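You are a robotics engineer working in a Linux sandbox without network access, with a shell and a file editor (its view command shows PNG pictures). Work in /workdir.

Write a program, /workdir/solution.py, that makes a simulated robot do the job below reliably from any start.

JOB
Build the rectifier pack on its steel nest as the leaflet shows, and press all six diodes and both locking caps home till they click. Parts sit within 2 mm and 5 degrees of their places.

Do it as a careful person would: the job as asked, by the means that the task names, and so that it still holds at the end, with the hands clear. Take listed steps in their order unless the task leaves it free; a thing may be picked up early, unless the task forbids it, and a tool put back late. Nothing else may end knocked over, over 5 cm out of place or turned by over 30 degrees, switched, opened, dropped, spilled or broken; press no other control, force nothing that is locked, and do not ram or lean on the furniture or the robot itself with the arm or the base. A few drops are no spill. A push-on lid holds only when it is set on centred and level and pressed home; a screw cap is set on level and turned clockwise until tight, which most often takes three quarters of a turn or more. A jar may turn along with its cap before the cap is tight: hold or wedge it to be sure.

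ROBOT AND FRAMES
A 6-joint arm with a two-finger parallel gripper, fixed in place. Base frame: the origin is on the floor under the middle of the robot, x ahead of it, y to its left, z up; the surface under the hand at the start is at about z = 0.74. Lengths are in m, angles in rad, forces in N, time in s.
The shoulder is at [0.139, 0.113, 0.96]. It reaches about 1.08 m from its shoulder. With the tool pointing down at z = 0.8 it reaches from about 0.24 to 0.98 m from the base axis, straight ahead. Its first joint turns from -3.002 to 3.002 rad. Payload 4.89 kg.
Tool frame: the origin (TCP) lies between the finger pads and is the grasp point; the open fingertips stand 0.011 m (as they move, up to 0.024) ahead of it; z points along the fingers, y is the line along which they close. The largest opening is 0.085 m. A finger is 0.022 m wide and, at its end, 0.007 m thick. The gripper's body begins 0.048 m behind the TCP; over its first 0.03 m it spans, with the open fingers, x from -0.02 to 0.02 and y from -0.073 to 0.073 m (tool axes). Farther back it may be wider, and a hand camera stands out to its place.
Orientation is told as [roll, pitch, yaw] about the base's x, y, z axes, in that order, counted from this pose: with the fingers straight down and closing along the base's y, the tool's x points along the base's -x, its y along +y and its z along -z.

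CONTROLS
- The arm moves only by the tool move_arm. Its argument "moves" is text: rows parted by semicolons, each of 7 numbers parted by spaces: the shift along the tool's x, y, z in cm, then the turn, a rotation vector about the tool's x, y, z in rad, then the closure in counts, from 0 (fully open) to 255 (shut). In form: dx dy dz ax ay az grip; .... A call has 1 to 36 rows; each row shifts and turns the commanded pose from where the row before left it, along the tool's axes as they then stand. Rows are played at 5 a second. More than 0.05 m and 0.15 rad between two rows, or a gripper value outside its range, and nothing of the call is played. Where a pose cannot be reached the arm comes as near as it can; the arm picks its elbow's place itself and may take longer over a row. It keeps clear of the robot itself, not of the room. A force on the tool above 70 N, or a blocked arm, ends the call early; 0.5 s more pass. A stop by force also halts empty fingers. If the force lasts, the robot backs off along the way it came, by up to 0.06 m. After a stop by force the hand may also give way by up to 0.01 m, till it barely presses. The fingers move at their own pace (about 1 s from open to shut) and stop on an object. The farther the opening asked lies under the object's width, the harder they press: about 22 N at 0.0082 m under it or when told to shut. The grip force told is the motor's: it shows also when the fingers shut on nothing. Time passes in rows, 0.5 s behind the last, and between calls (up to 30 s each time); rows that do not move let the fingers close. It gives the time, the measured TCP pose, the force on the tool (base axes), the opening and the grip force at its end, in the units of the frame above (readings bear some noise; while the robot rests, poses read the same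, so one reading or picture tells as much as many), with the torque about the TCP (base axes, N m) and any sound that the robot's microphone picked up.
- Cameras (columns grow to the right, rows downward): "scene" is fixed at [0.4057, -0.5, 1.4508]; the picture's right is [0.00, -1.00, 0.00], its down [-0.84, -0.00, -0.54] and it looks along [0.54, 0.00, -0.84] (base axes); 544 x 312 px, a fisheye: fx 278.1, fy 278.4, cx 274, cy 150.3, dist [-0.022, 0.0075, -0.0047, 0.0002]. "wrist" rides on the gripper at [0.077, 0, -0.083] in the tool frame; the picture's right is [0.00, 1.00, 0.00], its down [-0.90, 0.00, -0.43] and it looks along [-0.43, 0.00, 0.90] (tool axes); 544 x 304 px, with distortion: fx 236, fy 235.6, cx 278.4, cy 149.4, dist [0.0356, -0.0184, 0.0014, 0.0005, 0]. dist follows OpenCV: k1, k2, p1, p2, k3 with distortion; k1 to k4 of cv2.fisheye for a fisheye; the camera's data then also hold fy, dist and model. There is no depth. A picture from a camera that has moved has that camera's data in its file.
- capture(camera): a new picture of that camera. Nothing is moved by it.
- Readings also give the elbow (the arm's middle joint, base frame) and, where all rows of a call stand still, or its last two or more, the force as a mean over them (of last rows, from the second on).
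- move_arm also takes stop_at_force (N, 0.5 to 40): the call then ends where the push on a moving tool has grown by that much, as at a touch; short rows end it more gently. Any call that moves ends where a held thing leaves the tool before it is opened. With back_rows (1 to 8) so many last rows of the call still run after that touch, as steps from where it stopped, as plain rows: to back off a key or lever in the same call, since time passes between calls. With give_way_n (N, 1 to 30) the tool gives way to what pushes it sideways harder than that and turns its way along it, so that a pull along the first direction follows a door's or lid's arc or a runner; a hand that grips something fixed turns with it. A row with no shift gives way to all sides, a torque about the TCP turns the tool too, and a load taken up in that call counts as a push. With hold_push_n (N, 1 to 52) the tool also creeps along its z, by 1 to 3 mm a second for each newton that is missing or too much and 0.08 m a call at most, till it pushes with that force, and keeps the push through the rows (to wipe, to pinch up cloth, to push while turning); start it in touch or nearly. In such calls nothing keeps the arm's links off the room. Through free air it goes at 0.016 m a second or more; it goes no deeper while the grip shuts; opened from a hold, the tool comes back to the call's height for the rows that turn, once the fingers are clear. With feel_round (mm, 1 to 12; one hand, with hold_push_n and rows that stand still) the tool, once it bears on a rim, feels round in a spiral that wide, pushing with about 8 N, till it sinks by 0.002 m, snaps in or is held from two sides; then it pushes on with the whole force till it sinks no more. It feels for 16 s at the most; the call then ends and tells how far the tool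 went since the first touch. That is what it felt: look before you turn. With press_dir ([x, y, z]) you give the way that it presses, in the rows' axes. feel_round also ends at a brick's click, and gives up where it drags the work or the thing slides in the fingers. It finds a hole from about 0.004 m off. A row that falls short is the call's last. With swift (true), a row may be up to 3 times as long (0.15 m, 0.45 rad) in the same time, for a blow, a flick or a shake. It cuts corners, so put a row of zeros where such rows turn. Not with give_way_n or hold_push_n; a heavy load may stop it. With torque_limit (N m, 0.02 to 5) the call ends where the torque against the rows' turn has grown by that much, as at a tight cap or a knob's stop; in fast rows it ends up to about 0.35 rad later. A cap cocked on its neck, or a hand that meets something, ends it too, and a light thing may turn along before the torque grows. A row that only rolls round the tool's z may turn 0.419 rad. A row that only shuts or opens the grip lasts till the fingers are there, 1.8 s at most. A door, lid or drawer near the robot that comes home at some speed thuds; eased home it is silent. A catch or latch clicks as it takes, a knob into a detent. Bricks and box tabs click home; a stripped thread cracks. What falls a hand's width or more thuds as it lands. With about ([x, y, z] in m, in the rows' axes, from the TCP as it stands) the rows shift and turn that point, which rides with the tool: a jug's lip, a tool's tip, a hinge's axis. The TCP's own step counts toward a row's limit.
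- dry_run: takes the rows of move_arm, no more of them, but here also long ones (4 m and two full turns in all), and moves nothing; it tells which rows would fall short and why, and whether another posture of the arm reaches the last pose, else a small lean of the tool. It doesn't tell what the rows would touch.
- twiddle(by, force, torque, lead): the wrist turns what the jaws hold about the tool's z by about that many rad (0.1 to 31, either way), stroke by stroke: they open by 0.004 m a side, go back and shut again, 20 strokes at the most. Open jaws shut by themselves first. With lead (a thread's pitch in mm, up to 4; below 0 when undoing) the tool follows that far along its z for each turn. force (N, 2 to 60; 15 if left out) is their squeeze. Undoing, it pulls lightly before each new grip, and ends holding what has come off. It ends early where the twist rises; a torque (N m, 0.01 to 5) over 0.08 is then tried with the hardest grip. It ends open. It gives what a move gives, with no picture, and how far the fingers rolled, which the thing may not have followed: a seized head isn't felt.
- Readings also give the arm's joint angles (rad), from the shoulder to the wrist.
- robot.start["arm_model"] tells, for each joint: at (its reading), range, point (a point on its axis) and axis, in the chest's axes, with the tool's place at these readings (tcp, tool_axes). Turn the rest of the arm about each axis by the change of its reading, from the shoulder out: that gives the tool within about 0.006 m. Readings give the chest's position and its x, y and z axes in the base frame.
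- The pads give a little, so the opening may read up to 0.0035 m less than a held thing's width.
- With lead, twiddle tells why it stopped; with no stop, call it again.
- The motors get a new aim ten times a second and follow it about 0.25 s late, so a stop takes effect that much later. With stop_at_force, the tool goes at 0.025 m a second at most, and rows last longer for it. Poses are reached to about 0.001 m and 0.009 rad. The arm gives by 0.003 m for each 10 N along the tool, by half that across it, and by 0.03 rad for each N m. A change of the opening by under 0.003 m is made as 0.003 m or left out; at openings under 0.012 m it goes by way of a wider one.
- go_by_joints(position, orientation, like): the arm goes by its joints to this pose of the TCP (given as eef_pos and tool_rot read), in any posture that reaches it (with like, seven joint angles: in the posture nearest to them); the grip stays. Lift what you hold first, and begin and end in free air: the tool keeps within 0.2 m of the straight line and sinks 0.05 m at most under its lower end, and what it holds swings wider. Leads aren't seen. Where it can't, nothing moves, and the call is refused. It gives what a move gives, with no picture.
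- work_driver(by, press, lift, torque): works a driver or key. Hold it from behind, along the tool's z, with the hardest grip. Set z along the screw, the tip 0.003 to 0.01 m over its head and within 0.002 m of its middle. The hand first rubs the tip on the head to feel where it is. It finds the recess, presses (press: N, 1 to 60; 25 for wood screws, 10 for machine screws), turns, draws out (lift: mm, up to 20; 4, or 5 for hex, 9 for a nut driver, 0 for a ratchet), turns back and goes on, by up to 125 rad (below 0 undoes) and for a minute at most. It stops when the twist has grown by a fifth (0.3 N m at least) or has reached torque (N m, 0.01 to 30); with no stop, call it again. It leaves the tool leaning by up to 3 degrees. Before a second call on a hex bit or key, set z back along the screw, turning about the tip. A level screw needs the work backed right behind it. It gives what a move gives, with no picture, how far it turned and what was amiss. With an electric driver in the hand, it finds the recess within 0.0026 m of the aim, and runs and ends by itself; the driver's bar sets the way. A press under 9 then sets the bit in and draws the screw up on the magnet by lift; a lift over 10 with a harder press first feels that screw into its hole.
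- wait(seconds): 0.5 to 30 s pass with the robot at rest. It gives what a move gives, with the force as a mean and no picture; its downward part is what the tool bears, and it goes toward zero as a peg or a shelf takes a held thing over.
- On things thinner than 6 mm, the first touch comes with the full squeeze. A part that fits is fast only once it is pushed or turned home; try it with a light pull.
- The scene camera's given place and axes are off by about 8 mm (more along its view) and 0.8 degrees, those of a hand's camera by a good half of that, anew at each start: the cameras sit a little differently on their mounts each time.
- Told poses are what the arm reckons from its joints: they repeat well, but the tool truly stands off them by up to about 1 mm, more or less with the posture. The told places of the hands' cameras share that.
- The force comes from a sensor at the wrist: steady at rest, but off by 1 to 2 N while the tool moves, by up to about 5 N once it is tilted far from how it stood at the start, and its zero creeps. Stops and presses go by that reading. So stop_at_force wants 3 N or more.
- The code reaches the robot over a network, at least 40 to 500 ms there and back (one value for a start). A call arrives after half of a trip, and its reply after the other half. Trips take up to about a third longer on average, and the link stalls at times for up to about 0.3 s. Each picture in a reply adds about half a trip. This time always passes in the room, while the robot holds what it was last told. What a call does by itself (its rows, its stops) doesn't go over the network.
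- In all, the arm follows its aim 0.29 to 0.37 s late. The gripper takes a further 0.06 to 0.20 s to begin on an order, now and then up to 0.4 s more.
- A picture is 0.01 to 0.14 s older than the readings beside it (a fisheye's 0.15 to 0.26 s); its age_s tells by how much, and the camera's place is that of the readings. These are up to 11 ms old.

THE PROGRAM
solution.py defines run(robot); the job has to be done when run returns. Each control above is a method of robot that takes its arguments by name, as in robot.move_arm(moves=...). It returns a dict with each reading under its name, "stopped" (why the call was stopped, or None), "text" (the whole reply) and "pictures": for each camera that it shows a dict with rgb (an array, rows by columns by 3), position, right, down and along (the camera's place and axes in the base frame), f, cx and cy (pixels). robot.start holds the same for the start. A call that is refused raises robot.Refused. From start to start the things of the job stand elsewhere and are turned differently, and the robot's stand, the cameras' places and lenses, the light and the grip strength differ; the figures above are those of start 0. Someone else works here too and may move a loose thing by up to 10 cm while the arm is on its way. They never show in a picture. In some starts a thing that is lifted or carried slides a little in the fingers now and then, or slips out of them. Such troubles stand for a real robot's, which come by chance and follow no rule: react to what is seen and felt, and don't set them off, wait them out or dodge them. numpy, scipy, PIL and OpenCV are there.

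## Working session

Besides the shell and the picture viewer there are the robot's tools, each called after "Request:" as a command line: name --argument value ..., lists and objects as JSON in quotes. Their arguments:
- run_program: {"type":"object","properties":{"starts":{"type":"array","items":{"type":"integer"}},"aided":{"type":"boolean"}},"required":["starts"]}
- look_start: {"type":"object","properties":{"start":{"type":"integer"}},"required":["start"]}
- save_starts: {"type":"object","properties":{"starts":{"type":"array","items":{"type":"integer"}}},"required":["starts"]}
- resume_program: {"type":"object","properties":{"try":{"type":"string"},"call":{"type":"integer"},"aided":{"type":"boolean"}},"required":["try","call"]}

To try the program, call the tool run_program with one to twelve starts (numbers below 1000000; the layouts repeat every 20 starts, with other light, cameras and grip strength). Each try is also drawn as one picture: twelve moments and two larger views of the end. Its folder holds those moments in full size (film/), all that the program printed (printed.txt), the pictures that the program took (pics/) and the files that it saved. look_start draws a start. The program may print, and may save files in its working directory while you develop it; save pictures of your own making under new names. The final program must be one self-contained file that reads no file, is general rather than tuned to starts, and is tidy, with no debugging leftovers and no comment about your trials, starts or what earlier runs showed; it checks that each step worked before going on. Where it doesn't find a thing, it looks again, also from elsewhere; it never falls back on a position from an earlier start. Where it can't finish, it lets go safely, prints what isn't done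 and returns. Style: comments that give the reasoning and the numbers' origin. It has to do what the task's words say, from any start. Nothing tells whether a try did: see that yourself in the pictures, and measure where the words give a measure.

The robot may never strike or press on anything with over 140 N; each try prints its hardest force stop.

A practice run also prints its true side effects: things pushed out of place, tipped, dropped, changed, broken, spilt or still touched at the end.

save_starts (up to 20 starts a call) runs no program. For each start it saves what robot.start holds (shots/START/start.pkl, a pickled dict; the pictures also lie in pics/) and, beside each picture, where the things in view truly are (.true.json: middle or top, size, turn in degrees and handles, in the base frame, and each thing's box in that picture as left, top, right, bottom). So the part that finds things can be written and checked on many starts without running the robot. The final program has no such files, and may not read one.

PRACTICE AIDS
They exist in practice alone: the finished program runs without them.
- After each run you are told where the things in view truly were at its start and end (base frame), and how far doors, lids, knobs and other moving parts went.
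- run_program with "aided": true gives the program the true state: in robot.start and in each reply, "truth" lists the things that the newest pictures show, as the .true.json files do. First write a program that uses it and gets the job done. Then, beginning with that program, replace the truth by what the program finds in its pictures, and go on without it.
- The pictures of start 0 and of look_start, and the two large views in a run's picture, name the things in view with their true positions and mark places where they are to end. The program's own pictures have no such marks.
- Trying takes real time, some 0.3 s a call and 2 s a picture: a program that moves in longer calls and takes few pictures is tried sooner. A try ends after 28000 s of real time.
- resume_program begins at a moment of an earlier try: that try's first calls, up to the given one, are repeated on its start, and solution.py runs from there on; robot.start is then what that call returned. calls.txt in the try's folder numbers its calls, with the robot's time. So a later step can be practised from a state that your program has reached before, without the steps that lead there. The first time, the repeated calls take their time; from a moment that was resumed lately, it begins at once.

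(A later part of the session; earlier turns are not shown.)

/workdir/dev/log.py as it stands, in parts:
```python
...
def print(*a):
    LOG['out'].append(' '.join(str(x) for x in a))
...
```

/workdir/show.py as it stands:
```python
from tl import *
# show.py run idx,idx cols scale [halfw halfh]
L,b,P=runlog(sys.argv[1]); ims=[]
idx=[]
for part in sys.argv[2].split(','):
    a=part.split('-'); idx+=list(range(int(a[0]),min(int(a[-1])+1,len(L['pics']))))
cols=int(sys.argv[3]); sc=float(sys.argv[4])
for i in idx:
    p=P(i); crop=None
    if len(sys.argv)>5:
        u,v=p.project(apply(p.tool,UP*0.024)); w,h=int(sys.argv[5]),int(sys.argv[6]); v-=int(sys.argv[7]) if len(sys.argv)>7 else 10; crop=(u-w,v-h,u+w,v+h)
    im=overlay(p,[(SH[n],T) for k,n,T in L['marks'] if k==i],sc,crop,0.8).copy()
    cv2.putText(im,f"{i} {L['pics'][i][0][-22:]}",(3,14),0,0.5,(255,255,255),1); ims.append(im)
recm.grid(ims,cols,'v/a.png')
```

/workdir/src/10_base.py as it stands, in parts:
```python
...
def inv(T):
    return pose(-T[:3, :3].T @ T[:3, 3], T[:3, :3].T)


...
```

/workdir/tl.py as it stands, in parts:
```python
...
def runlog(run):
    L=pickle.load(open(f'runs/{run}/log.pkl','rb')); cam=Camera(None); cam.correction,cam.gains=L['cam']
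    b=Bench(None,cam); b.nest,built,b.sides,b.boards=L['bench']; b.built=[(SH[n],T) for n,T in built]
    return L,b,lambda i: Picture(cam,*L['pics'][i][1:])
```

```bash
cd /workdir; for r in 012_start0 012_start1; do grep -B1 "   held" runs/$r/log.txt | grep -v "^--" | paste - - | sed -e 's/  */ /g' | cut -c1-130 | grep -v " pick"; echo; done; head -c 1500 runs/012_start1/calls.txt; grep -n "^\(43\|44\|264\|282\|308\)\b" runs/012_start1/calls.txt | cut -c1-250
```

```text
[23] pic 6 put	 held large heat sink moved [ 0.17 -0.41 -0.69] [-0.1 0.4 -0.2] agree 0.72 like 0.00
[51] pic 11 stand_up	 held black diode moved [-0.41 -0.1 0.02] [ 0. -4.7 -0. ] agree 0.45 like 0.72
[65] pic 14 put	 held black diode moved [ 0.11 -0.32 0. ] [-0. -0. -0.] agree 0.44 like 0.73
[86] pic 17 stand_up	 held black diode moved [-1.01 0.09 0.14] [-0. -1. 0.] agree 0.37 like 0.67
[100] pic 20 put	 held black diode moved [-0.37 0.07 0. ] [ 0. -0. 0.] agree 0.49 like 0.74
[131] pic 25 stand_up	 held black diode moved [ 0.47 -0.03 0.15] [ 0. -3.9 0. ] agree 0.44 like 0.70
[145] pic 28 put	 held black diode moved [0.09 0.04 0. ] [-0. -0. -0.] agree 0.47 like 0.68
[166] pic 31 put	 held lead frame moved [ 0.31 0.41 -0.06] [ 0.2 0.2 -0.5] agree 0.77 like 0.00
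[185] pic 35 put	 held small heat sink moved [ 1. -0.6 -0.32] [-0.5 0.3 -1.3] agree 0.70 like 0.00
[214] pic 40 stand_up	 held red diode moved [0.23 0.09 0.14] [0. 2.3 0. ] agree 0.52 like 0.68
[228] pic 43 put	 held red diode moved [-0.15 0.03 0. ] [-0. 0. 0.] agree 0.44 like 0.69
[249] pic 46 stand_up	 held red diode moved [-0.28 0.08 0.14] [-0. -0.8 0. ] agree 0.58 like 0.66
[263] pic 49 put	 held red diode moved [0.11 0.07 0. ] [ 0. -0. -0.] agree 0.46 like 0.68
[284] pic 52 stand_up	 held red diode moved [-0.64 -0.06 0.1 ] [-0. 2.5 0. ] agree 0.53 like 0.71
[298] pic 55 put	 held red diode moved [-0.45 -0.06 0. ] [0. 0. 0.] agree 0.49 like 0.67
[320] pic 59 put	 held locking cap moved [-0.08 -0.06 0. ] [ 0. -0. -0.] agree 0.67 like 0.77
[342] pic 63 put	 held locking cap moved [-0.14 -0.04 0. ] [ 0. -0. 0.] agree 0.74 like 0.81

[27] pic 8 put	 held large heat sink moved [ 0.51 -0.17 -0.48] [-0.1 0.3 -0.3] agree 0.76 like 0.00
[43] pic 11 stand_up	 held black diode moved [ 2.48 -0.06 -0.09] [-0. -5.4 -0. ] agree 0.68 like 0.72
[57] pic 14 stand_up	 held black diode moved [-1.37 -0.18 0.12] [ 0. -0.3 -0. ] agree 0.50 like 0.68
[71] pic 17 put	 held black diode moved [ 0.11 -0.12 0. ] [ 0. 0. -0.] agree 0.44 like 0.74
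[92] pic 20 stand_up	 held black diode moved [-1.26 -0.2 0.06] [ 0.1 -5.6 0. ] agree 0.54 like 0.72
[106] pic 23 put	 held black diode moved [0.16 0. 0. ] [ 0. -0. -0.] agree 0.50 like 0.75
[127] pic 26 stand_up	 held black diode moved [-0.78 0.03 0.16] [-0. -1. 0.] agree 0.45 like 0.68
[141] pic 29 put	 held black diode moved [-0.18 -0.04 0. ] [0. 0. 0.] agree 0.55 like 0.72
[162] pic 32 put	 held lead frame moved [-0.78 0.44 -0.73] [-0. -0. 1.4] agree 0.85 like 0.00
[178] pic 35 put	 held small heat sink moved [ 0.12 0.23 -0.69] [-0.2 0.1 -0.3] agree 0.78 like 0.00
[195] pic 38 stand_up	 held red diode moved [-0.25 -0.14 0.11] [-0. 2.7 -0. ] agree 0.60 like 0.73
[209] pic 41 put	 held red diode moved [ 0.07 -0.14 0. ] [-0. 0. -0.] agree 0.46 like 0.75
[230] pic 44 stand_up	 held red diode moved [-0.21 -0.11 0.16] [-0. 2. -0.] agree 0.63 like 0.72
[244] pic 47 put	 held red diode moved [ 0.03 -0.09 0. ] [0. 0. 0.] agree 0.46 like 0.68
[281] pic 53 stand_up	 held red diode moved [-0.63 -0.15 0.12] [-0. 2.9 -0. ] agree 0.62 like 0.73
[295] pic 56 stand_up	 held red diode moved [ 0.3 -0.08 0.08] [ 0. -4.6 -0. ] agree 0.54 like 0.73
[325] pic 62 stand_up	 held red diode moved [-0.49 -0.06 0.13] [-0. 2.6 0. ] agree 0.62 like 0.74
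[339] pic 65 put	 held red diode moved [-0.25 -0.1 0. ] [ 0. -0. 0.] agree 0.52 like 0.69
[361] pic 69 put	 held locking cap moved [ 0.07 -0.11 0. ] [ 0. -0. -0.] agree 0.69 like 0.81
[383] pic 73 put	 held locking cap moved [-0.01 0.11 0. ] [-0. 0. -0.] agree 0.64 like 0.83

1 1.6 s move_arm
2 4.8 s move_arm
3 5.0 s capture
4 8.2 s move_arm
5 8.3 s capture
6 11.1 s move_arm
7 11.2 s capture
8 14.6 s move_arm
9 14.8 s capture
10 18.0 s move_arm
11 18.1 s capture
12 20.9 s move_arm
13 21.0 s capture
14 23.4 s move_arm
15 23.6 s capture
16 26.3 s move_arm
17 27.9 s move_arm
18 30.9 s move_arm
19 46.0 s move_arm
20 47.8 s move_arm
21 48.0 s capture
22 50.9 s move_arm
23 54.4 s move_arm
24 56.0 s move_arm
25 57.8 s move_arm
26 60.1 s move_arm
27 60.2 s capture
28 61.5 s move_arm
29 65.4 s move_arm
30 67.4 s move_arm
31 69.2 s move_arm
32 71.1 s move_arm
33 74.9 s move_arm
34 75.0 s capture
35 79.1 s move_arm
36 80.7 s move_arm
37 81.0 s capture
38 83.0 s move_arm
39 86.4 s move_arm
40 88.2 s move_arm
41 90.0 s move_arm
42 96.8 s move_arm
43 96.9 s capture
44 105.7 s move_arm
45 107.1 s move_arm
46 108.9 s move_arm
47 112.0 s move_arm
48 113.6 s move_arm
49 113.8 s capture
50 119.3 s move_arm
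51 119.4 s capture
52 121.7 s move_arm
53 125.1 s move_arm
54 126.7 s move_arm
55 128.6 s move_arm
56 132.3 s move_arm
57 132.5 s capture
58 134.9 s move_arm
59 137.9 s move_arm
60 139.6 s move_arm
61 141.4 s move_arm
62 144.7 s move_arm
63 146.1 s move_arm
64 146.2 s capture
65 148.0 s move_arm
66 151.4 s move_arm
67 153.0 s move_arm
68 153.2 s capture
69 154.9 s move_arm
70 161.4 s move_arm
71 161.5 s capture
72 162.9 s move_arm
73 165.1 s move_arm
74 166.9 s move_arm
75 168.6 s move_arm
76 170.2 s move_arm
77 174.0 s move_arm
78 174.1 s capture
79 176.2 s move_43:43 96.9 s capture
44:44 105.7 s move_arm
264:264 561.5 s move_arm
282:282 599.6 s move_arm
308:308 654.2 s move_arm
```

```bash
cd /workdir; sed -n '/^\[39\]/,/^\[50\]/p' runs/012_start1/log.txt | cut -c1-150;  python3 show.py 012_start1 11,14,20,53,56,57,58,38 4 5 40 44 0; python3 -c "
from tl import *
L,b,P=runlog('012_start1'); print(b.sides,[(inv(b.nest)@f)[:2,3] for f,h in b.boards],[h for f,h in b.boards]); print(inv(b.nest)@P(11).tool)"
```

```text
[39] move pick/feel {'stop_at_force': 5} tips [-35.3 108.3   2. ] gap 23.7 F [0.  0.7 0.4]  
[40] move pick/open_to  tips [-35.3 108.3   1.6] gap 12.5 F [-0.2  0.6  0.6]  
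[41] move pick  tips [-35.7 108.1  61.8] gap 12.5 F [ 0.2 -0.9  0.1]  
[42] move stand_up/travel  tips [-108.3  -75.    33.4] gap 12.5 F [2.4 0.2 1.3]  
[43] pic 11 stand_up
   held black diode moved [ 2.48 -0.06 -0.09] [-0.  -5.4 -0. ] agree 0.68 like 0.72
[44] move stand_up/set_down/travel  tips [-128.4   50.5    9.6] gap 0.0 F [ 0.3 -0.3  0. ] stopped in row 36: the held thing left the tool; the comman
TROUBLE stopped in row 36: the held thing left the tool; the commanded pose is now the measured one
[45] move free/let_go/open_to  tips [-128.4   50.6    9.5] gap 6.1 F [ 0.4 -0.6 -0.3]  
[46] move free/let_go  tips [-128.6   50.8   62.4] gap 6.1 F [ 0.   0.6 -0.7]  
   grip [-35.4 108.1  25.6] yaw 95.0 z [ 0.  0. -1.] open 23.6 cost 20.00
[47] move pick/approach/travel  tips [-35.8 108.1  61.7] gap 6.1 F [-0.4  0.2  0.8]  
[48] move pick/approach/open_to  tips [-35.7 108.1  62. ] gap 24.0 F [-0.4  0.2  0.9]  
[49] pic 12 pick/approach
   found black diode 0.65 [-135.4   42.6    6.3] yaw -143.0 z [-0.8 -0.6  0. ]
   grip [ -15.1 -163.7   25.6] yaw -135.1 z [ 0.  0. -1.] open 23.6 cost 0.00
[50] move pick/approach/travel  tips [ -14.9 -163.3   62.2] gap 24.0 F [ 0.6 -0.1  0.7]  
(np.float64(-0.46999999999999975), np.float64(0.5590000000000013)) [array([ 0.23, -0.08])] [np.float64(0.2159999999999922)]
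[[ 0.17 -0.93  0.32 -0.12]
 [-0.44 -0.36 -0.82 -0.05]
 [ 0.88 -0.   -0.47  0.04]
 [ 0.    0.    0.    1.  ]]
```

View /workdir/v/a.png

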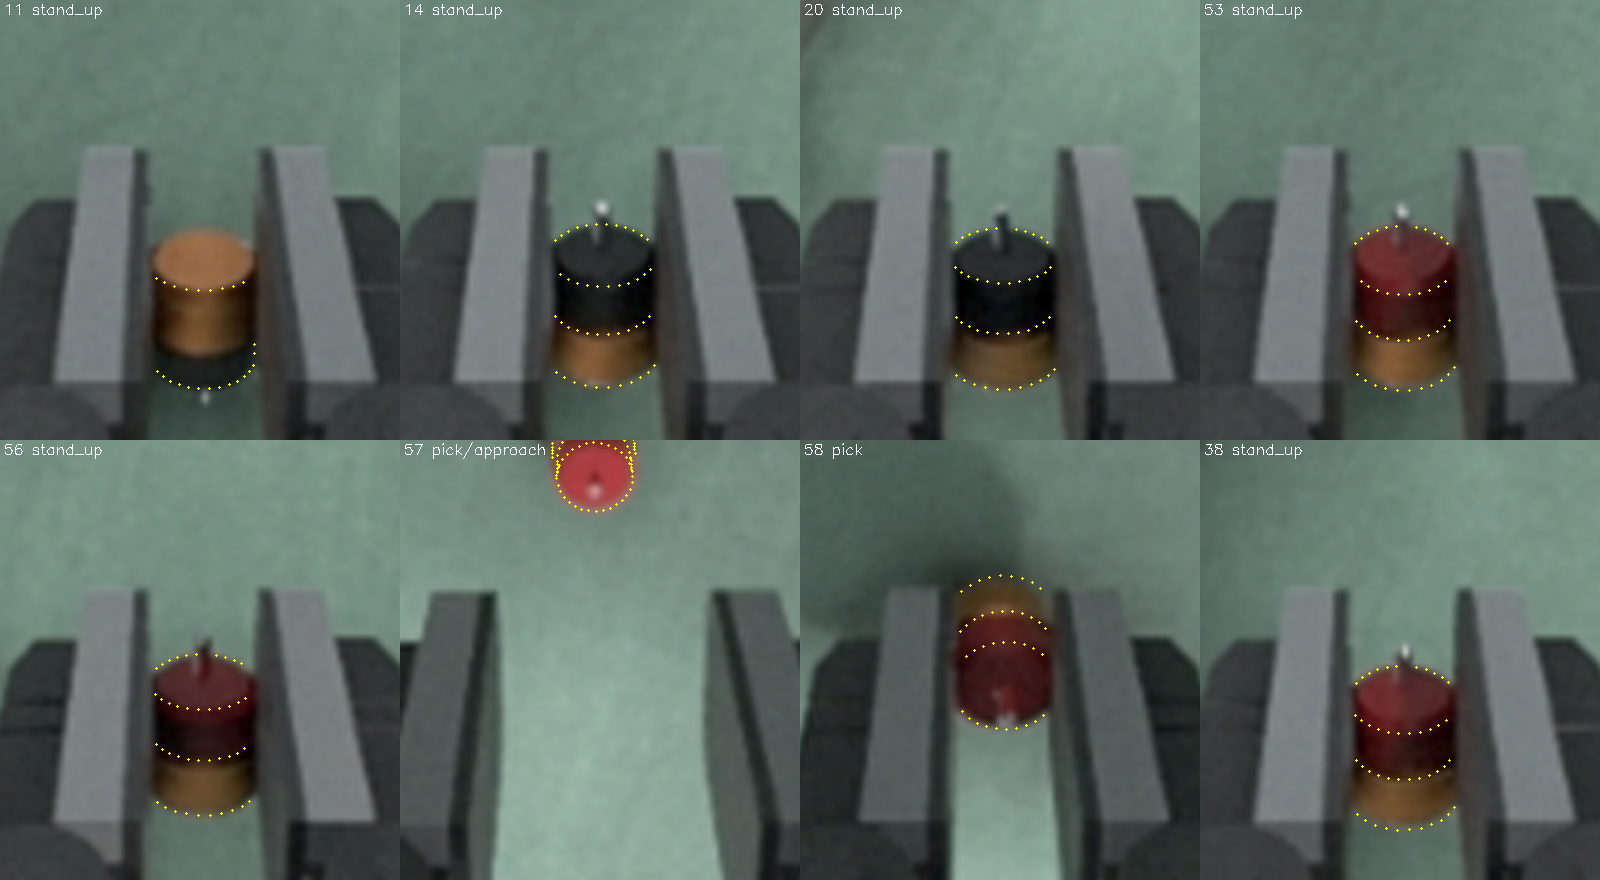

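```bash
cd /workdir; ls; ls runs; wc -l src/*.py; cat build.sh; cat src/10_base.py src/20_shapes.py src/30_arm.py
```

```text
__pycache__
ba.py
ba8.pkl
build.sh
cands.pkl
core.py
dev
edges.py
geo.py
lg.sh
lib0.py
mont.py
pad.pkl
pics
recm.py
runs
sheet.py
shots
show.py
solution.py
src
start0
survey.pkl
t1.py
t2.py
t3.py
t4.py
t5.py
t6.py
t7.py
t_cal.py
t_cal2.py
t_fing.py
t_pad.py
t_pad2.py
t_x.py
tl.py
v
002_start1
003_start12
004_start8
005_start8
006_start8
007_start0
007_start1
007_start15
008_start0
008_start1
008_start2
008_start3
008_start4
008_start5
008_start6
008_start7
008_start8
008_start9
009_start10
009_start11
009_start12
009_start13
009_start14
009_start15
009_start16
009_start3
009_start7
009_start9
010_start8
011_start8
012_start0
012_start1
012_start8
  103 src/10_base.py
  218 src/20_shapes.py
  170 src/30_arm.py
  315 src/40_vision.py
  273 src/50_bench.py
   93 src/60_find.py
  351 src/70_job.py
 1523 total
#!/bin/bash
cd /workdir; cat src/*.py > core.py; cat core.py "$@" > solution.py; python3 -m py_compile solution.py
"""Builds the rectifier pack on its steel nest, guided by the wrist camera.

The leaflet's order: large heat sink on the nest's pins, three black diodes in its
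pockets, lead frame and small heat sink on its posts, three red diodes in the small
sink's pockets, two locking caps on the posts.

Poses are 4x4 matrices, lengths in m. Each part is a small wire model whose edges are
fitted to pictures. All pins, posts and diodes have a lead-in of 1.3 mm or more, which
takes up the arm's own 0.7 mm.
"""
import collections
import copy
import functools

import cv2
import numpy as np
from scipy.spatial.transform import Rotation

MM = 1e-3
DEG = np.pi / 180
UP = np.array([0.0, 0.0, 1.0])
BENCH_Z = 0.74  # as told; the nest's measured height replaces it


class Trouble(Exception):
    """A step went wrong in a way that a new look and a new attempt may mend."""


def rot(vector):
    return Rotation.from_rotvec(vector).as_matrix()


def rotvec(matrix):
    return Rotation.from_matrix(matrix).as_rotvec()


def pose(position=(0, 0, 0), axes=np.eye(3)):
    T = np.eye(4)
    T[:3, :3], T[:3, 3] = axes, position
    return T


def flat(position, yaw=0.0):
    return pose(position, rot(UP * yaw))


def inv(T):
    return pose(-T[:3, :3].T @ T[:3, 3], T[:3, :3].T)


def apply(T, points):
    return np.asarray(points) @ T[:3, :3].T + T[:3, 3]


def shifted(T, shift):
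    return pose(T[:3, 3] + shift, T[:3, :3])


def raised(T, height):
    return shifted(T, UP * height)


def nudged(T, step):
    """T shifted by step[:3] and turned about its own origin by step[3:], in the outer axes."""
    return pose(T[:3, 3] + step[:3], rot(step[3:]) @ T[:3, :3])


def offset(T, origin):
    """The step that nudges origin to T."""
    return np.r_[T[:3, 3] - origin[:3, 3], rotvec(T[:3, :3] @ origin[:3, :3].T)]


def polar(radius, angle, z=0.0):
    return np.stack(np.broadcast_arrays(radius * np.cos(angle), radius * np.sin(angle), z), -1)


def heading(vector):
    return np.arctan2(vector[1], vector[0])


def wrap(angle):
    return (angle + np.pi) % (2 * np.pi) - np.pi


def unit(vectors):
    return vectors / (np.linalg.norm(vectors, axis=-1, keepdims=True) + 1e-12)


def apart(a, b):
    """Distance in plan view."""
    return float(np.hypot(a[0] - b[0], a[1] - b[1]))


def spaced(first, last, count):
    return first + (last - first) * (np.arange(count) + 0.5) / count


def lattice(*axes):
    return np.stack(np.meshgrid(*axes, indexing="ij"), -1).reshape(-1, len(axes)).astype(float)


def disc(radius):
    return cv2.getStructuringElement(cv2.MORPH_ELLIPSE, (2 * int(radius) + 1,) * 2)


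# ---------------------------------------------------------------- the parts' shapes

class Shape:
    """Edges to look for in pictures, and the solids that hide them or stand in the way.

    Sizes are given in mm and kept in m. An edge point carries its direction and the
    normals of the two faces that meet there: it shows if either faces the camera.
    """

    def __init__(self, name, colour="metal"):
        self.name, self.colour = name, colour
        self.skin = {}  # for each colour, points of the surface with their normals
        self.edges = np.zeros((0, 12))
        self.flanks = np.zeros((0, 5))  # point on the axis, radius, slope: outlines of round things
        self.boxes = np.zeros((0, 7))  # middle, yaw, half sizes
        self.drums = np.zeros((0, 5))  # x, y, foot, top, radius
        self.ring = None  # inner radius, outer radius, half angle, thickness

    def edge(self, points, along, face_a, face_b):
        self.edges = np.vstack([self.edges, np.hstack(np.broadcast_arrays(points * MM, along, face_a, face_b))])

    def line(self, a, b, face_a, face_b, count):
        a, b = np.array(a, float), np.array(b, float)
        self.edge(a + (b - a) * spaced(0, 1, count)[:, None], unit(b - a), face_a, face_b)

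    def arc(self, centre, radius, z, half, count, face_a=(0, 1), face_b=(0, 1)):
        """Faces are given as (outward, upward)."""
        a = spaced(-half, half, count)
        self.edge(centre + polar(radius, a, z), polar(1, a + np.pi / 2),
                  polar(face_a[0], a, face_a[1]), polar(face_b[0], a, face_b[1]))

    def plate(self, inner, outer, half, thick):
        """A ring sector about the origin, its middle on the x axis."""
        self.ring = (inner * MM, outer * MM, half, thick * MM)
        for radius, out, count in ((inner, -1, 50), (outer, 1, 90)):
            self.arc(0, radius, thick, half, count, (0, 1), (out, 0))
            self.arc(0, radius, 0, half, count // 2, (out, 0), (out, 0))
        for side in (-1, 1):
            a, face = side * half, polar(1, side * (half + np.pi / 2))
            self.line(polar(inner, a, thick), polar(outer, a, thick), UP, face, 14)
            self.line(polar(inner, a), polar(outer, a), face, face, 7)

    def fin(self, angle, inner, outer, width, foot, top, outlined=False):
        half = np.array([outer - inner, width, top - foot]) / 2 * MM
        self.boxes = np.vstack([self.boxes, [*polar((inner + outer) / 2, angle, (foot + top) / 2) * MM, angle, *half]])
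        if outlined:
            across = polar(width / 2, angle + np.pi / 2)
            root, end = polar(inner, angle, top), polar(outer, angle, top)
            self.line(root + across, end + across, UP, UP, 3)
            self.line(root - across, end - across, UP, UP, 3)
            self.line(end - across, end + across, UP, UP, 2)

    def turned(self, centre, profile, rims, count=16, along=5):
        """A round thing from its (radius, z) profile; rims lists the corners that show as circles."""
        profile = np.array(profile, float)
        step = np.diff(profile, axis=0)
        faces = unit(np.c_[step[:, 1], -step[:, 0]])
        for i in rims:
            self.arc(centre, *profile[i], np.pi, count, faces[max(i - 1, 0)], faces[min(i, len(faces) - 1)])
        for (radius, z), (grow, rise) in zip(profile, step):
            if rise > 2:
                for t in spaced(0, 1, along):
                    flank = [*(centre + UP * (z + t * rise)) * MM, (radius + t * grow) * MM, grow / rise]
                    self.flanks = np.vstack([self.flanks, flank])
                drum = np.array([*centre[:2], z, z + rise, min(radius, radius + grow)]) * MM
                self.drums = np.vstack([self.drums, drum])

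    def paint(self, colour, rings):
        """Rings of surface points, each as (radius, z, outward, upward)."""
        a = spaced(-np.pi, np.pi, 14)
        self.skin[colour] = np.vstack([np.c_[polar(r, a, z) * MM, polar(out, a, up)] for r, z, out, up in rings])

    def seen_from(self, eye):
        """Points and directions of the edges that show from eye (in the shape's frame)."""
        sight = unit(eye - self.edges[:, :3])
        facing = np.maximum((sight * self.edges[:, 6:9]).sum(1), (sight * self.edges[:, 9:]).sum(1)) > 0.15
        points, along = [self.edges[facing, :3]], [self.edges[facing, 3:6]]
        sight = eye - self.flanks[:, :3]
        reach = np.hypot(sight[:, 0], sight[:, 1]) + 1e-9
        cosine = (self.flanks[:, 3] + self.flanks[:, 4] * sight[:, 2]) / reach
        ok = (abs(cosine) < 0.9) & (reach > 0.25 * abs(sight[:, 2]))
        for side in (-1, 1):
            a = np.arctan2(sight[ok, 1], sight[ok, 0]) + side * np.arccos(cosine[ok])
            points.append(self.flanks[ok, :3] + polar(self.flanks[ok, 3], a))
            along.append(polar(self.flanks[ok, 4], a, 1.0))
        points, along = np.vstack(points), np.vstack(along)
        shown = ~self.hides(points, eye)
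        return points[shown], along[shown]

    def on_ring(self, points, grow=0.0):
        inner, outer, half, _ = self.ring
        radius = np.hypot(points[..., 0], points[..., 1])
        beyond = (abs(np.arctan2(points[..., 1], points[..., 0])) - half) * radius
        return (radius > inner - grow) & (radius < outer + grow) & (beyond < grow)

    def hides(self, points, eye, grow=-0.2 * MM):
        """Which of the points the shape's solids, grown by so much, hide from eye."""
        ray = unit(eye - points) + 1e-12
        start = points + ray * 0.6 * MM
        hidden = np.zeros(len(points), bool)
        for box in self.boxes:
            axes = rot(UP * box[3])
            origin, way = (start - box[:3]) @ axes, ray @ axes
            a, b = (-box[4:] - grow - origin) / way, (box[4:] + grow - origin) / way
            hidden |= np.maximum(np.minimum(a, b).max(1), 0) < np.maximum(a, b).min(1)
        for x, y, foot, top, radius in self.drums:
            a, b = (foot - start[:, 2]) / ray[:, 2], (top - start[:, 2]) / ray[:, 2]
            enter, leave = np.maximum(np.minimum(a, b), 0), np.maximum(a, b)
            origin, way = start[:, :2] - [x, y], ray[:, :2]
            nearest = np.clip(-(origin * way).sum(1) / (way ** 2).sum(1), enter, leave)
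            hidden |= (leave > enter) & (np.linalg.norm(origin + way * nearest[:, None], axis=1) < radius + grow)
        if self.ring:
            for z in np.linspace(0, self.ring[3], 3):
                t = (z - start[:, 2]) / ray[:, 2]
                hidden |= (t > 0) & self.on_ring(start + ray * t[:, None], grow)
        return hidden

    def height(self, points, grow=0.0):
        """Top of the upright shape over points of its plan view; -inf beside it."""
        top = np.full(points.shape[:-1], -np.inf)
        if self.ring:
            top[self.on_ring(points, grow)] = self.ring[3]
        for box in self.boxes:
            local = abs((points - box[:3]) @ rot(UP * box[3]))
            inside = (local[..., 0] < box[4] + grow) & (local[..., 1] < box[5] + grow)
            top[inside] = np.maximum(top[inside], box[2] + box[6])
        for x, y, _, high, radius in self.drums:
            inside = np.hypot(points[..., 0] - x, points[..., 1] - y) < radius + grow
            top[inside] = np.maximum(top[inside], high)
        return top


# All sizes below are measured from close pictures of the parts, to about 0.2 mm.
POSTS = polar(36.0, np.array([-98, 98]) * DEG)
POCKET_ANGLES = np.array([0, -55, 55]) * DEG
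LARGE_HOLES = polar(54.0, np.array([-85, 85]) * DEG)
NEST_TOP = 16 * MM


def make_nest():
    """Origin on the bench under the arc's centre; the arc goes over the wider side, +x."""
    nest = Shape("steel nest")
    x = LARGE_HOLES[0, 0]
    front, back, side = x - 42.9, x + 73.9, 87.4
    corners = np.array([[front, -side, 0], [back, -side, 0], [back, side, 0], [front, side, 0]])
    for a, b in zip(corners, np.roll(corners, -1, 0)):
        along = unit(b - a)
        a, b, face = a + 4 * along, b - 4 * along, np.cross(along, UP)
        nest.line(a + 15.4 * UP, b + 15.4 * UP, UP, face, 40)
        nest.line(a, b, face, face, 16)
    nest.boxes = np.array([[(front + back) / 2, 0, 8, 0, (back - front) / 2, side, 8]]) * MM
    for pin in LARGE_HOLES:
        nest.turned(pin, [(3, 16), (3, 24), (1.5, 28), (0, 28)], [2], along=3)
    for corner in corners:  # bolt heads
        x, y = corner[:2] - 10 * np.sign(corner[:2])
        nest.drums = np.vstack([nest.drums, np.array([x, y, 16, 21.5, 6.5]) * MM])
    return nest


def make_large():
    sink = Shape("large heat sink")
    sink.plate(27, 65, 112 * DEG, 6)
    for hole, post in zip(LARGE_HOLES, POSTS):
        sink.arc(hole, 3.2, 6, np.pi, 16)
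        sink.turned(post, [(2.9, 6), (2.9, 25.5), (1.5, 28), (0, 28)], [2], 8, 6)
    for angle in POCKET_ANGLES:
        sink.arc(polar(52, angle), 6.5, 6, np.pi, 24)
    for angle in (*np.linspace(12, 43, 7), 67, 76, 94, 99.3, 104.6, 110):
        for side in (-1, 1):
            sink.fin(side * angle * DEG, 56, 65, 1.7, 6, 14)
    return sink


def make_frame():
    frame = Shape("lead frame", "blue")
    frame.plate(27, 43, 111 * DEG, 8)
    for hole in POSTS:
        frame.arc(hole, 3.3, 8, np.pi, 16)
    for angle in POCKET_ANGLES + 12 * DEG:  # copper tabs
        frame.fin(angle, 43.5, 49.3, 4, 6, 7.2, outlined=True)
    return frame


def make_small():
    sink = Shape("small heat sink")
    sink.plate(19, 43, 111 * DEG, 6)
    for hole in POSTS:
        sink.arc(hole, 3.3, 6, np.pi, 16)
    for angle in POCKET_ANGLES:
        sink.arc(polar(29, angle), 6.5, 6, np.pi, 24)
    for angle in (21, 25.3, 29.7, 34, 73.3, 76.6, 80):
        for side in (-1, 1):
            sink.fin(side * angle * DEG, 26, 42, 1.5, 6, 14)
    return sink


def make_diode(colour):
    """Origin under the copper base; then the coloured body, then the lead."""
    diode = Shape(colour + " diode", colour)
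    profile = [(0, 0), (5.7, 0), (6.3, 0.6), (6.3, 6.8), (5.55, 6.8), (5.55, 12.8), (0.6, 12.8), (0.6, 19)]
    diode.turned(np.zeros(3), profile, [2, 4, 5], 32)
    diode.flanks = diode.flanks[diode.flanks[:, 3] > MM]  # the lead is thinner than the blur
    diode.paint("copper", [(4, 0, 0, -1), (6.3, 1.5, 1, 0), (6.3, 3.5, 1, 0), (6.3, 5.5, 1, 0), (6.1, 6.8, 0, 0.3)])
    diode.paint(colour, [(5.55, 8, 1, 0), (5.55, 10, 1, 0), (5.55, 12, 1, 0), (4.2, 12.8, 0, 1)])
    return diode


def make_cap():
    cap = Shape("locking cap", "cream")
    cap.turned(np.zeros(3), [(7, 0), (7, 10.5), (5.5, 12), (0, 12)], [0, 1], 32, 6)
    cap.paint("cream", [(5.5, 0, 0, -1), (7, 1, 1, 0), (7, 4, 1, 0), (7, 7, 1, 0), (7, 10, 1, 0), (4.5, 12, 0, 1)])
    return cap


NEST, LARGE, FRAME, SMALL = make_nest(), make_large(), make_frame(), make_small()
BLACK, RED, CAP = make_diode("black"), make_diode("red"), make_cap()


# ---------------------------------------------------------------- the arm

FINGERS_DOWN = np.diag([-1.0, 1.0, -1.0])
OPENING = 85 * MM
CAMERA_MOUNT = np.array([0.077, 0.0, -0.083])  # as told, in the tool frame
PAD_HALF, PAD_THICK = 11 * MM, 7 * MM


def tip_ahead(gap):
    """How far the fingertips stand ahead of the TCP: they swing on 57 mm links."""
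    return np.sqrt((57.15 * MM) ** 2 - (gap / 2 - 5.5 * MM) ** 2) - 32.85 * MM


def hand_axes(yaw, pitch=0.0):
    """Tool axes; at pitch 0 the fingers point down and the camera looks toward yaw.

    A positive pitch leans the wrist toward yaw and lifts the camera away from the bench.
    """
    return rot(UP * yaw) @ rot([0, pitch, 0]) @ FINGERS_DOWN


def tips_at(point, axes, gap):
    """The tool pose that has the point midway between the fingertips."""
    return pose(point - axes[:, 2] * tip_ahead(gap), axes)


def lean_and_yaw(axes):
    """Splits tool axes into a turn about the vertical and, after it, a lean."""
    across = np.cross(-UP, axes[:, 2])
    lean = unit(across) * np.arctan2(np.linalg.norm(across), -axes[2, 2])
    return lean, heading(-(rot(-lean) @ axes)[:, 0])


class Arm:
    """Turns poses into move_arm rows.

    Rows add to the commanded pose, which the arm follows only to 0.7 mm and which is
    never told. So it is reckoned here (aim) and drawn gently toward the readings.
    """

    def __init__(self, robot):
        self.robot = robot
        self.reading = robot.start
        self.sounds = ""
        self.closure = 0
        self.biases = []
        self.note_bias(robot.start["pictures"]["wrist"])
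        self.aim = self.pose
        model = robot.start["arm_model"]
        point, axis = np.array(model["point"]), np.array(model["axis"])
        self.base = point[0] + robot.start["chest position"]
        self.wrist_side = (point[5] - point[0]) @ axis[1]
        self.forearm_side = (point[4] - point[0]) @ axis[1]
        self.upper_arm = np.linalg.norm(np.cross(point[3] - point[1], axis[1]))
        self.forearm = np.linalg.norm(np.cross(point[4] - point[3], axis[1]))
        self.wrist_link = np.linalg.norm(np.cross(point[6] - point[5], axis[6]))
        self.tool_length = (np.array(model["tcp"]) - point[5]) @ axis[6]
        self.roll_range = model["range"][6][1]

    def note_bias(self, picture):
        """The TCP's readings and the camera's told places differ by a fixed shift; the latter count."""
        told = apply(pose(self.reading["eef_pos"], self.axes), CAMERA_MOUNT)
        self.biases.append(picture["position"] - told)

    @property
    def axes(self):
        return Rotation.from_euler("xyz", self.reading["tool_rot"]).as_matrix() @ FINGERS_DOWN

    @property
    def pose(self):
        return pose(self.reading["eef_pos"] + np.median(self.biases[-9:], 0), self.axes)

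    @property
    def gap(self):
        return self.reading["finger_gap"]

    @property
    def tips(self):
        return apply(self.pose, UP * tip_ahead(self.gap))

    @property
    def force(self):
        return np.array(self.reading["wrist_force"])

    def swing(self, T):
        """The first joint's angle for a tool pose."""
        wrist = T[:3, 3] - self.tool_length * T[:3, 2] - self.base
        return heading(wrist) - np.arcsin(min(1.0, self.wrist_side / np.hypot(*wrist[:2])))

    def links(self, T):
        """Elbow, forearm's end and the two wrist joints for a tool pose; None if out of reach."""
        swing = self.swing(T)
        out, side = polar(1, swing), polar(1, swing + np.pi / 2)
        link = np.cross(T[:3, 2], side)
        wrist = T[:3, 3] - self.tool_length * T[:3, 2]
        bend = wrist - self.wrist_link * unit(link)
        end = bend - side * (self.wrist_side - self.forearm_side)
        x, z = (end - self.base) @ out, end[2] - self.base[2]
        span = np.hypot(x, z)
        roll = np.arctan2(unit(link) @ T[:3, 1], -unit(link) @ T[:3, 0])
        if not 0.22 < span < self.upper_arm + self.forearm - 0.004:
            return None
        if np.linalg.norm(link) < 0.3 or abs(roll) > self.roll_range - 0.01:
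            return None
        rise = np.arctan2(z, x) + np.arccos(
            (self.upper_arm ** 2 + span ** 2 - self.forearm ** 2) / (2 * self.upper_arm * span))
        elbow = self.base + side * self.forearm_side + self.upper_arm * (out * np.cos(rise) + UP * np.sin(rise))
        return elbow, end, bend, wrist

    def between(self, start, goal, step, turn):
        """Poses along a straight way; the yaw goes the way round that the last joint allows."""
        (lean0, yaw0), (lean1, yaw1) = lean_and_yaw(start[:3, :3]), lean_and_yaw(goal[:3, :3])
        swing0, swing1 = self.swing(start), self.swing(goal)
        spin = wrap(yaw1 - swing1) - wrap(yaw0 - swing0) + wrap(swing1 - swing0)
        shift = goal[:3, 3] - start[:3, 3]
        count = int(max(np.linalg.norm(shift) / step, np.hypot(spin, np.linalg.norm(lean1 - lean0)) / turn) + 0.999)
        return [pose(start[:3, 3] + t * shift, rot(lean0 + t * (lean1 - lean0)) @ hand_axes(yaw0 + t * spin))
                for t in np.linspace(0, 1, max(count, 1) + 1)[1:]]

    def play(self, poses, **options):
        """Sends the poses as rows; returns why the arm stopped early, or None."""
        for first in range(0, len(poses), 36):
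            rows, start, last = [], self.aim, self.aim
            for T in poses[first:first + 36]:
                step = inv(last) @ T
                numbers = (*step[:3, 3] * 100, *rotvec(step[:3, :3]))
                rows.append(" ".join(f"{n:.5f}" for n in numbers) + f" {self.closure}")
                last = T
            self.reading = self.robot.move_arm(moves=";".join(rows), **options)
            self.aim = last
            self.sounds += str(self.reading["text"]).lower()
            stopped = self.reading["stopped"]
            if stopped and "row's line" in stopped:  # the command is cut back along the way only
                way = unit(last[:3, 3] - start[:3, 3])
                self.aim = shifted(last, way * (way @ (self.pose[:3, 3] - last[:3, 3])))
            elif stopped:
                self.aim = self.pose
            if stopped:
                return stopped
        return None

    def move(self, *goals, step=0.04, turn=0.14):
        """A move through free air."""
        poses = [self.aim]
        for goal in goals:
            poses += self.between(poses[-1], goal, step, turn)
        stopped = self.play(poses[1:] + poses[-1:])
        if stopped:
            raise Trouble(stopped)
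        error = offset(self.pose, self.aim)
        if np.linalg.norm(error[:3]) > 5 * MM:
            self.aim = self.pose
            raise Trouble("the arm fell short of a pose")
        self.aim = nudged(self.aim, error * (1.0 if np.linalg.norm(error[:3]) > 1.5 * MM else 0.3))

    def feel(self, shift, force, step=MM):
        """A slow straight move that ends at a touch; returns whether it touched."""
        count = int(np.linalg.norm(shift) / step) + 1
        stopped = self.play([shifted(self.aim, shift * (i + 1) / count) for i in range(count)], stop_at_force=force)
        if stopped and "as much as was asked" not in stopped:
            raise Trouble(stopped)
        return bool(stopped)

    def open_to(self, gap):
        closure = int(np.clip(round(255 * (1 - gap / OPENING)), 0, 255))
        if closure != self.closure:
            self.closure = closure
            self.play([self.aim] * 2)
```

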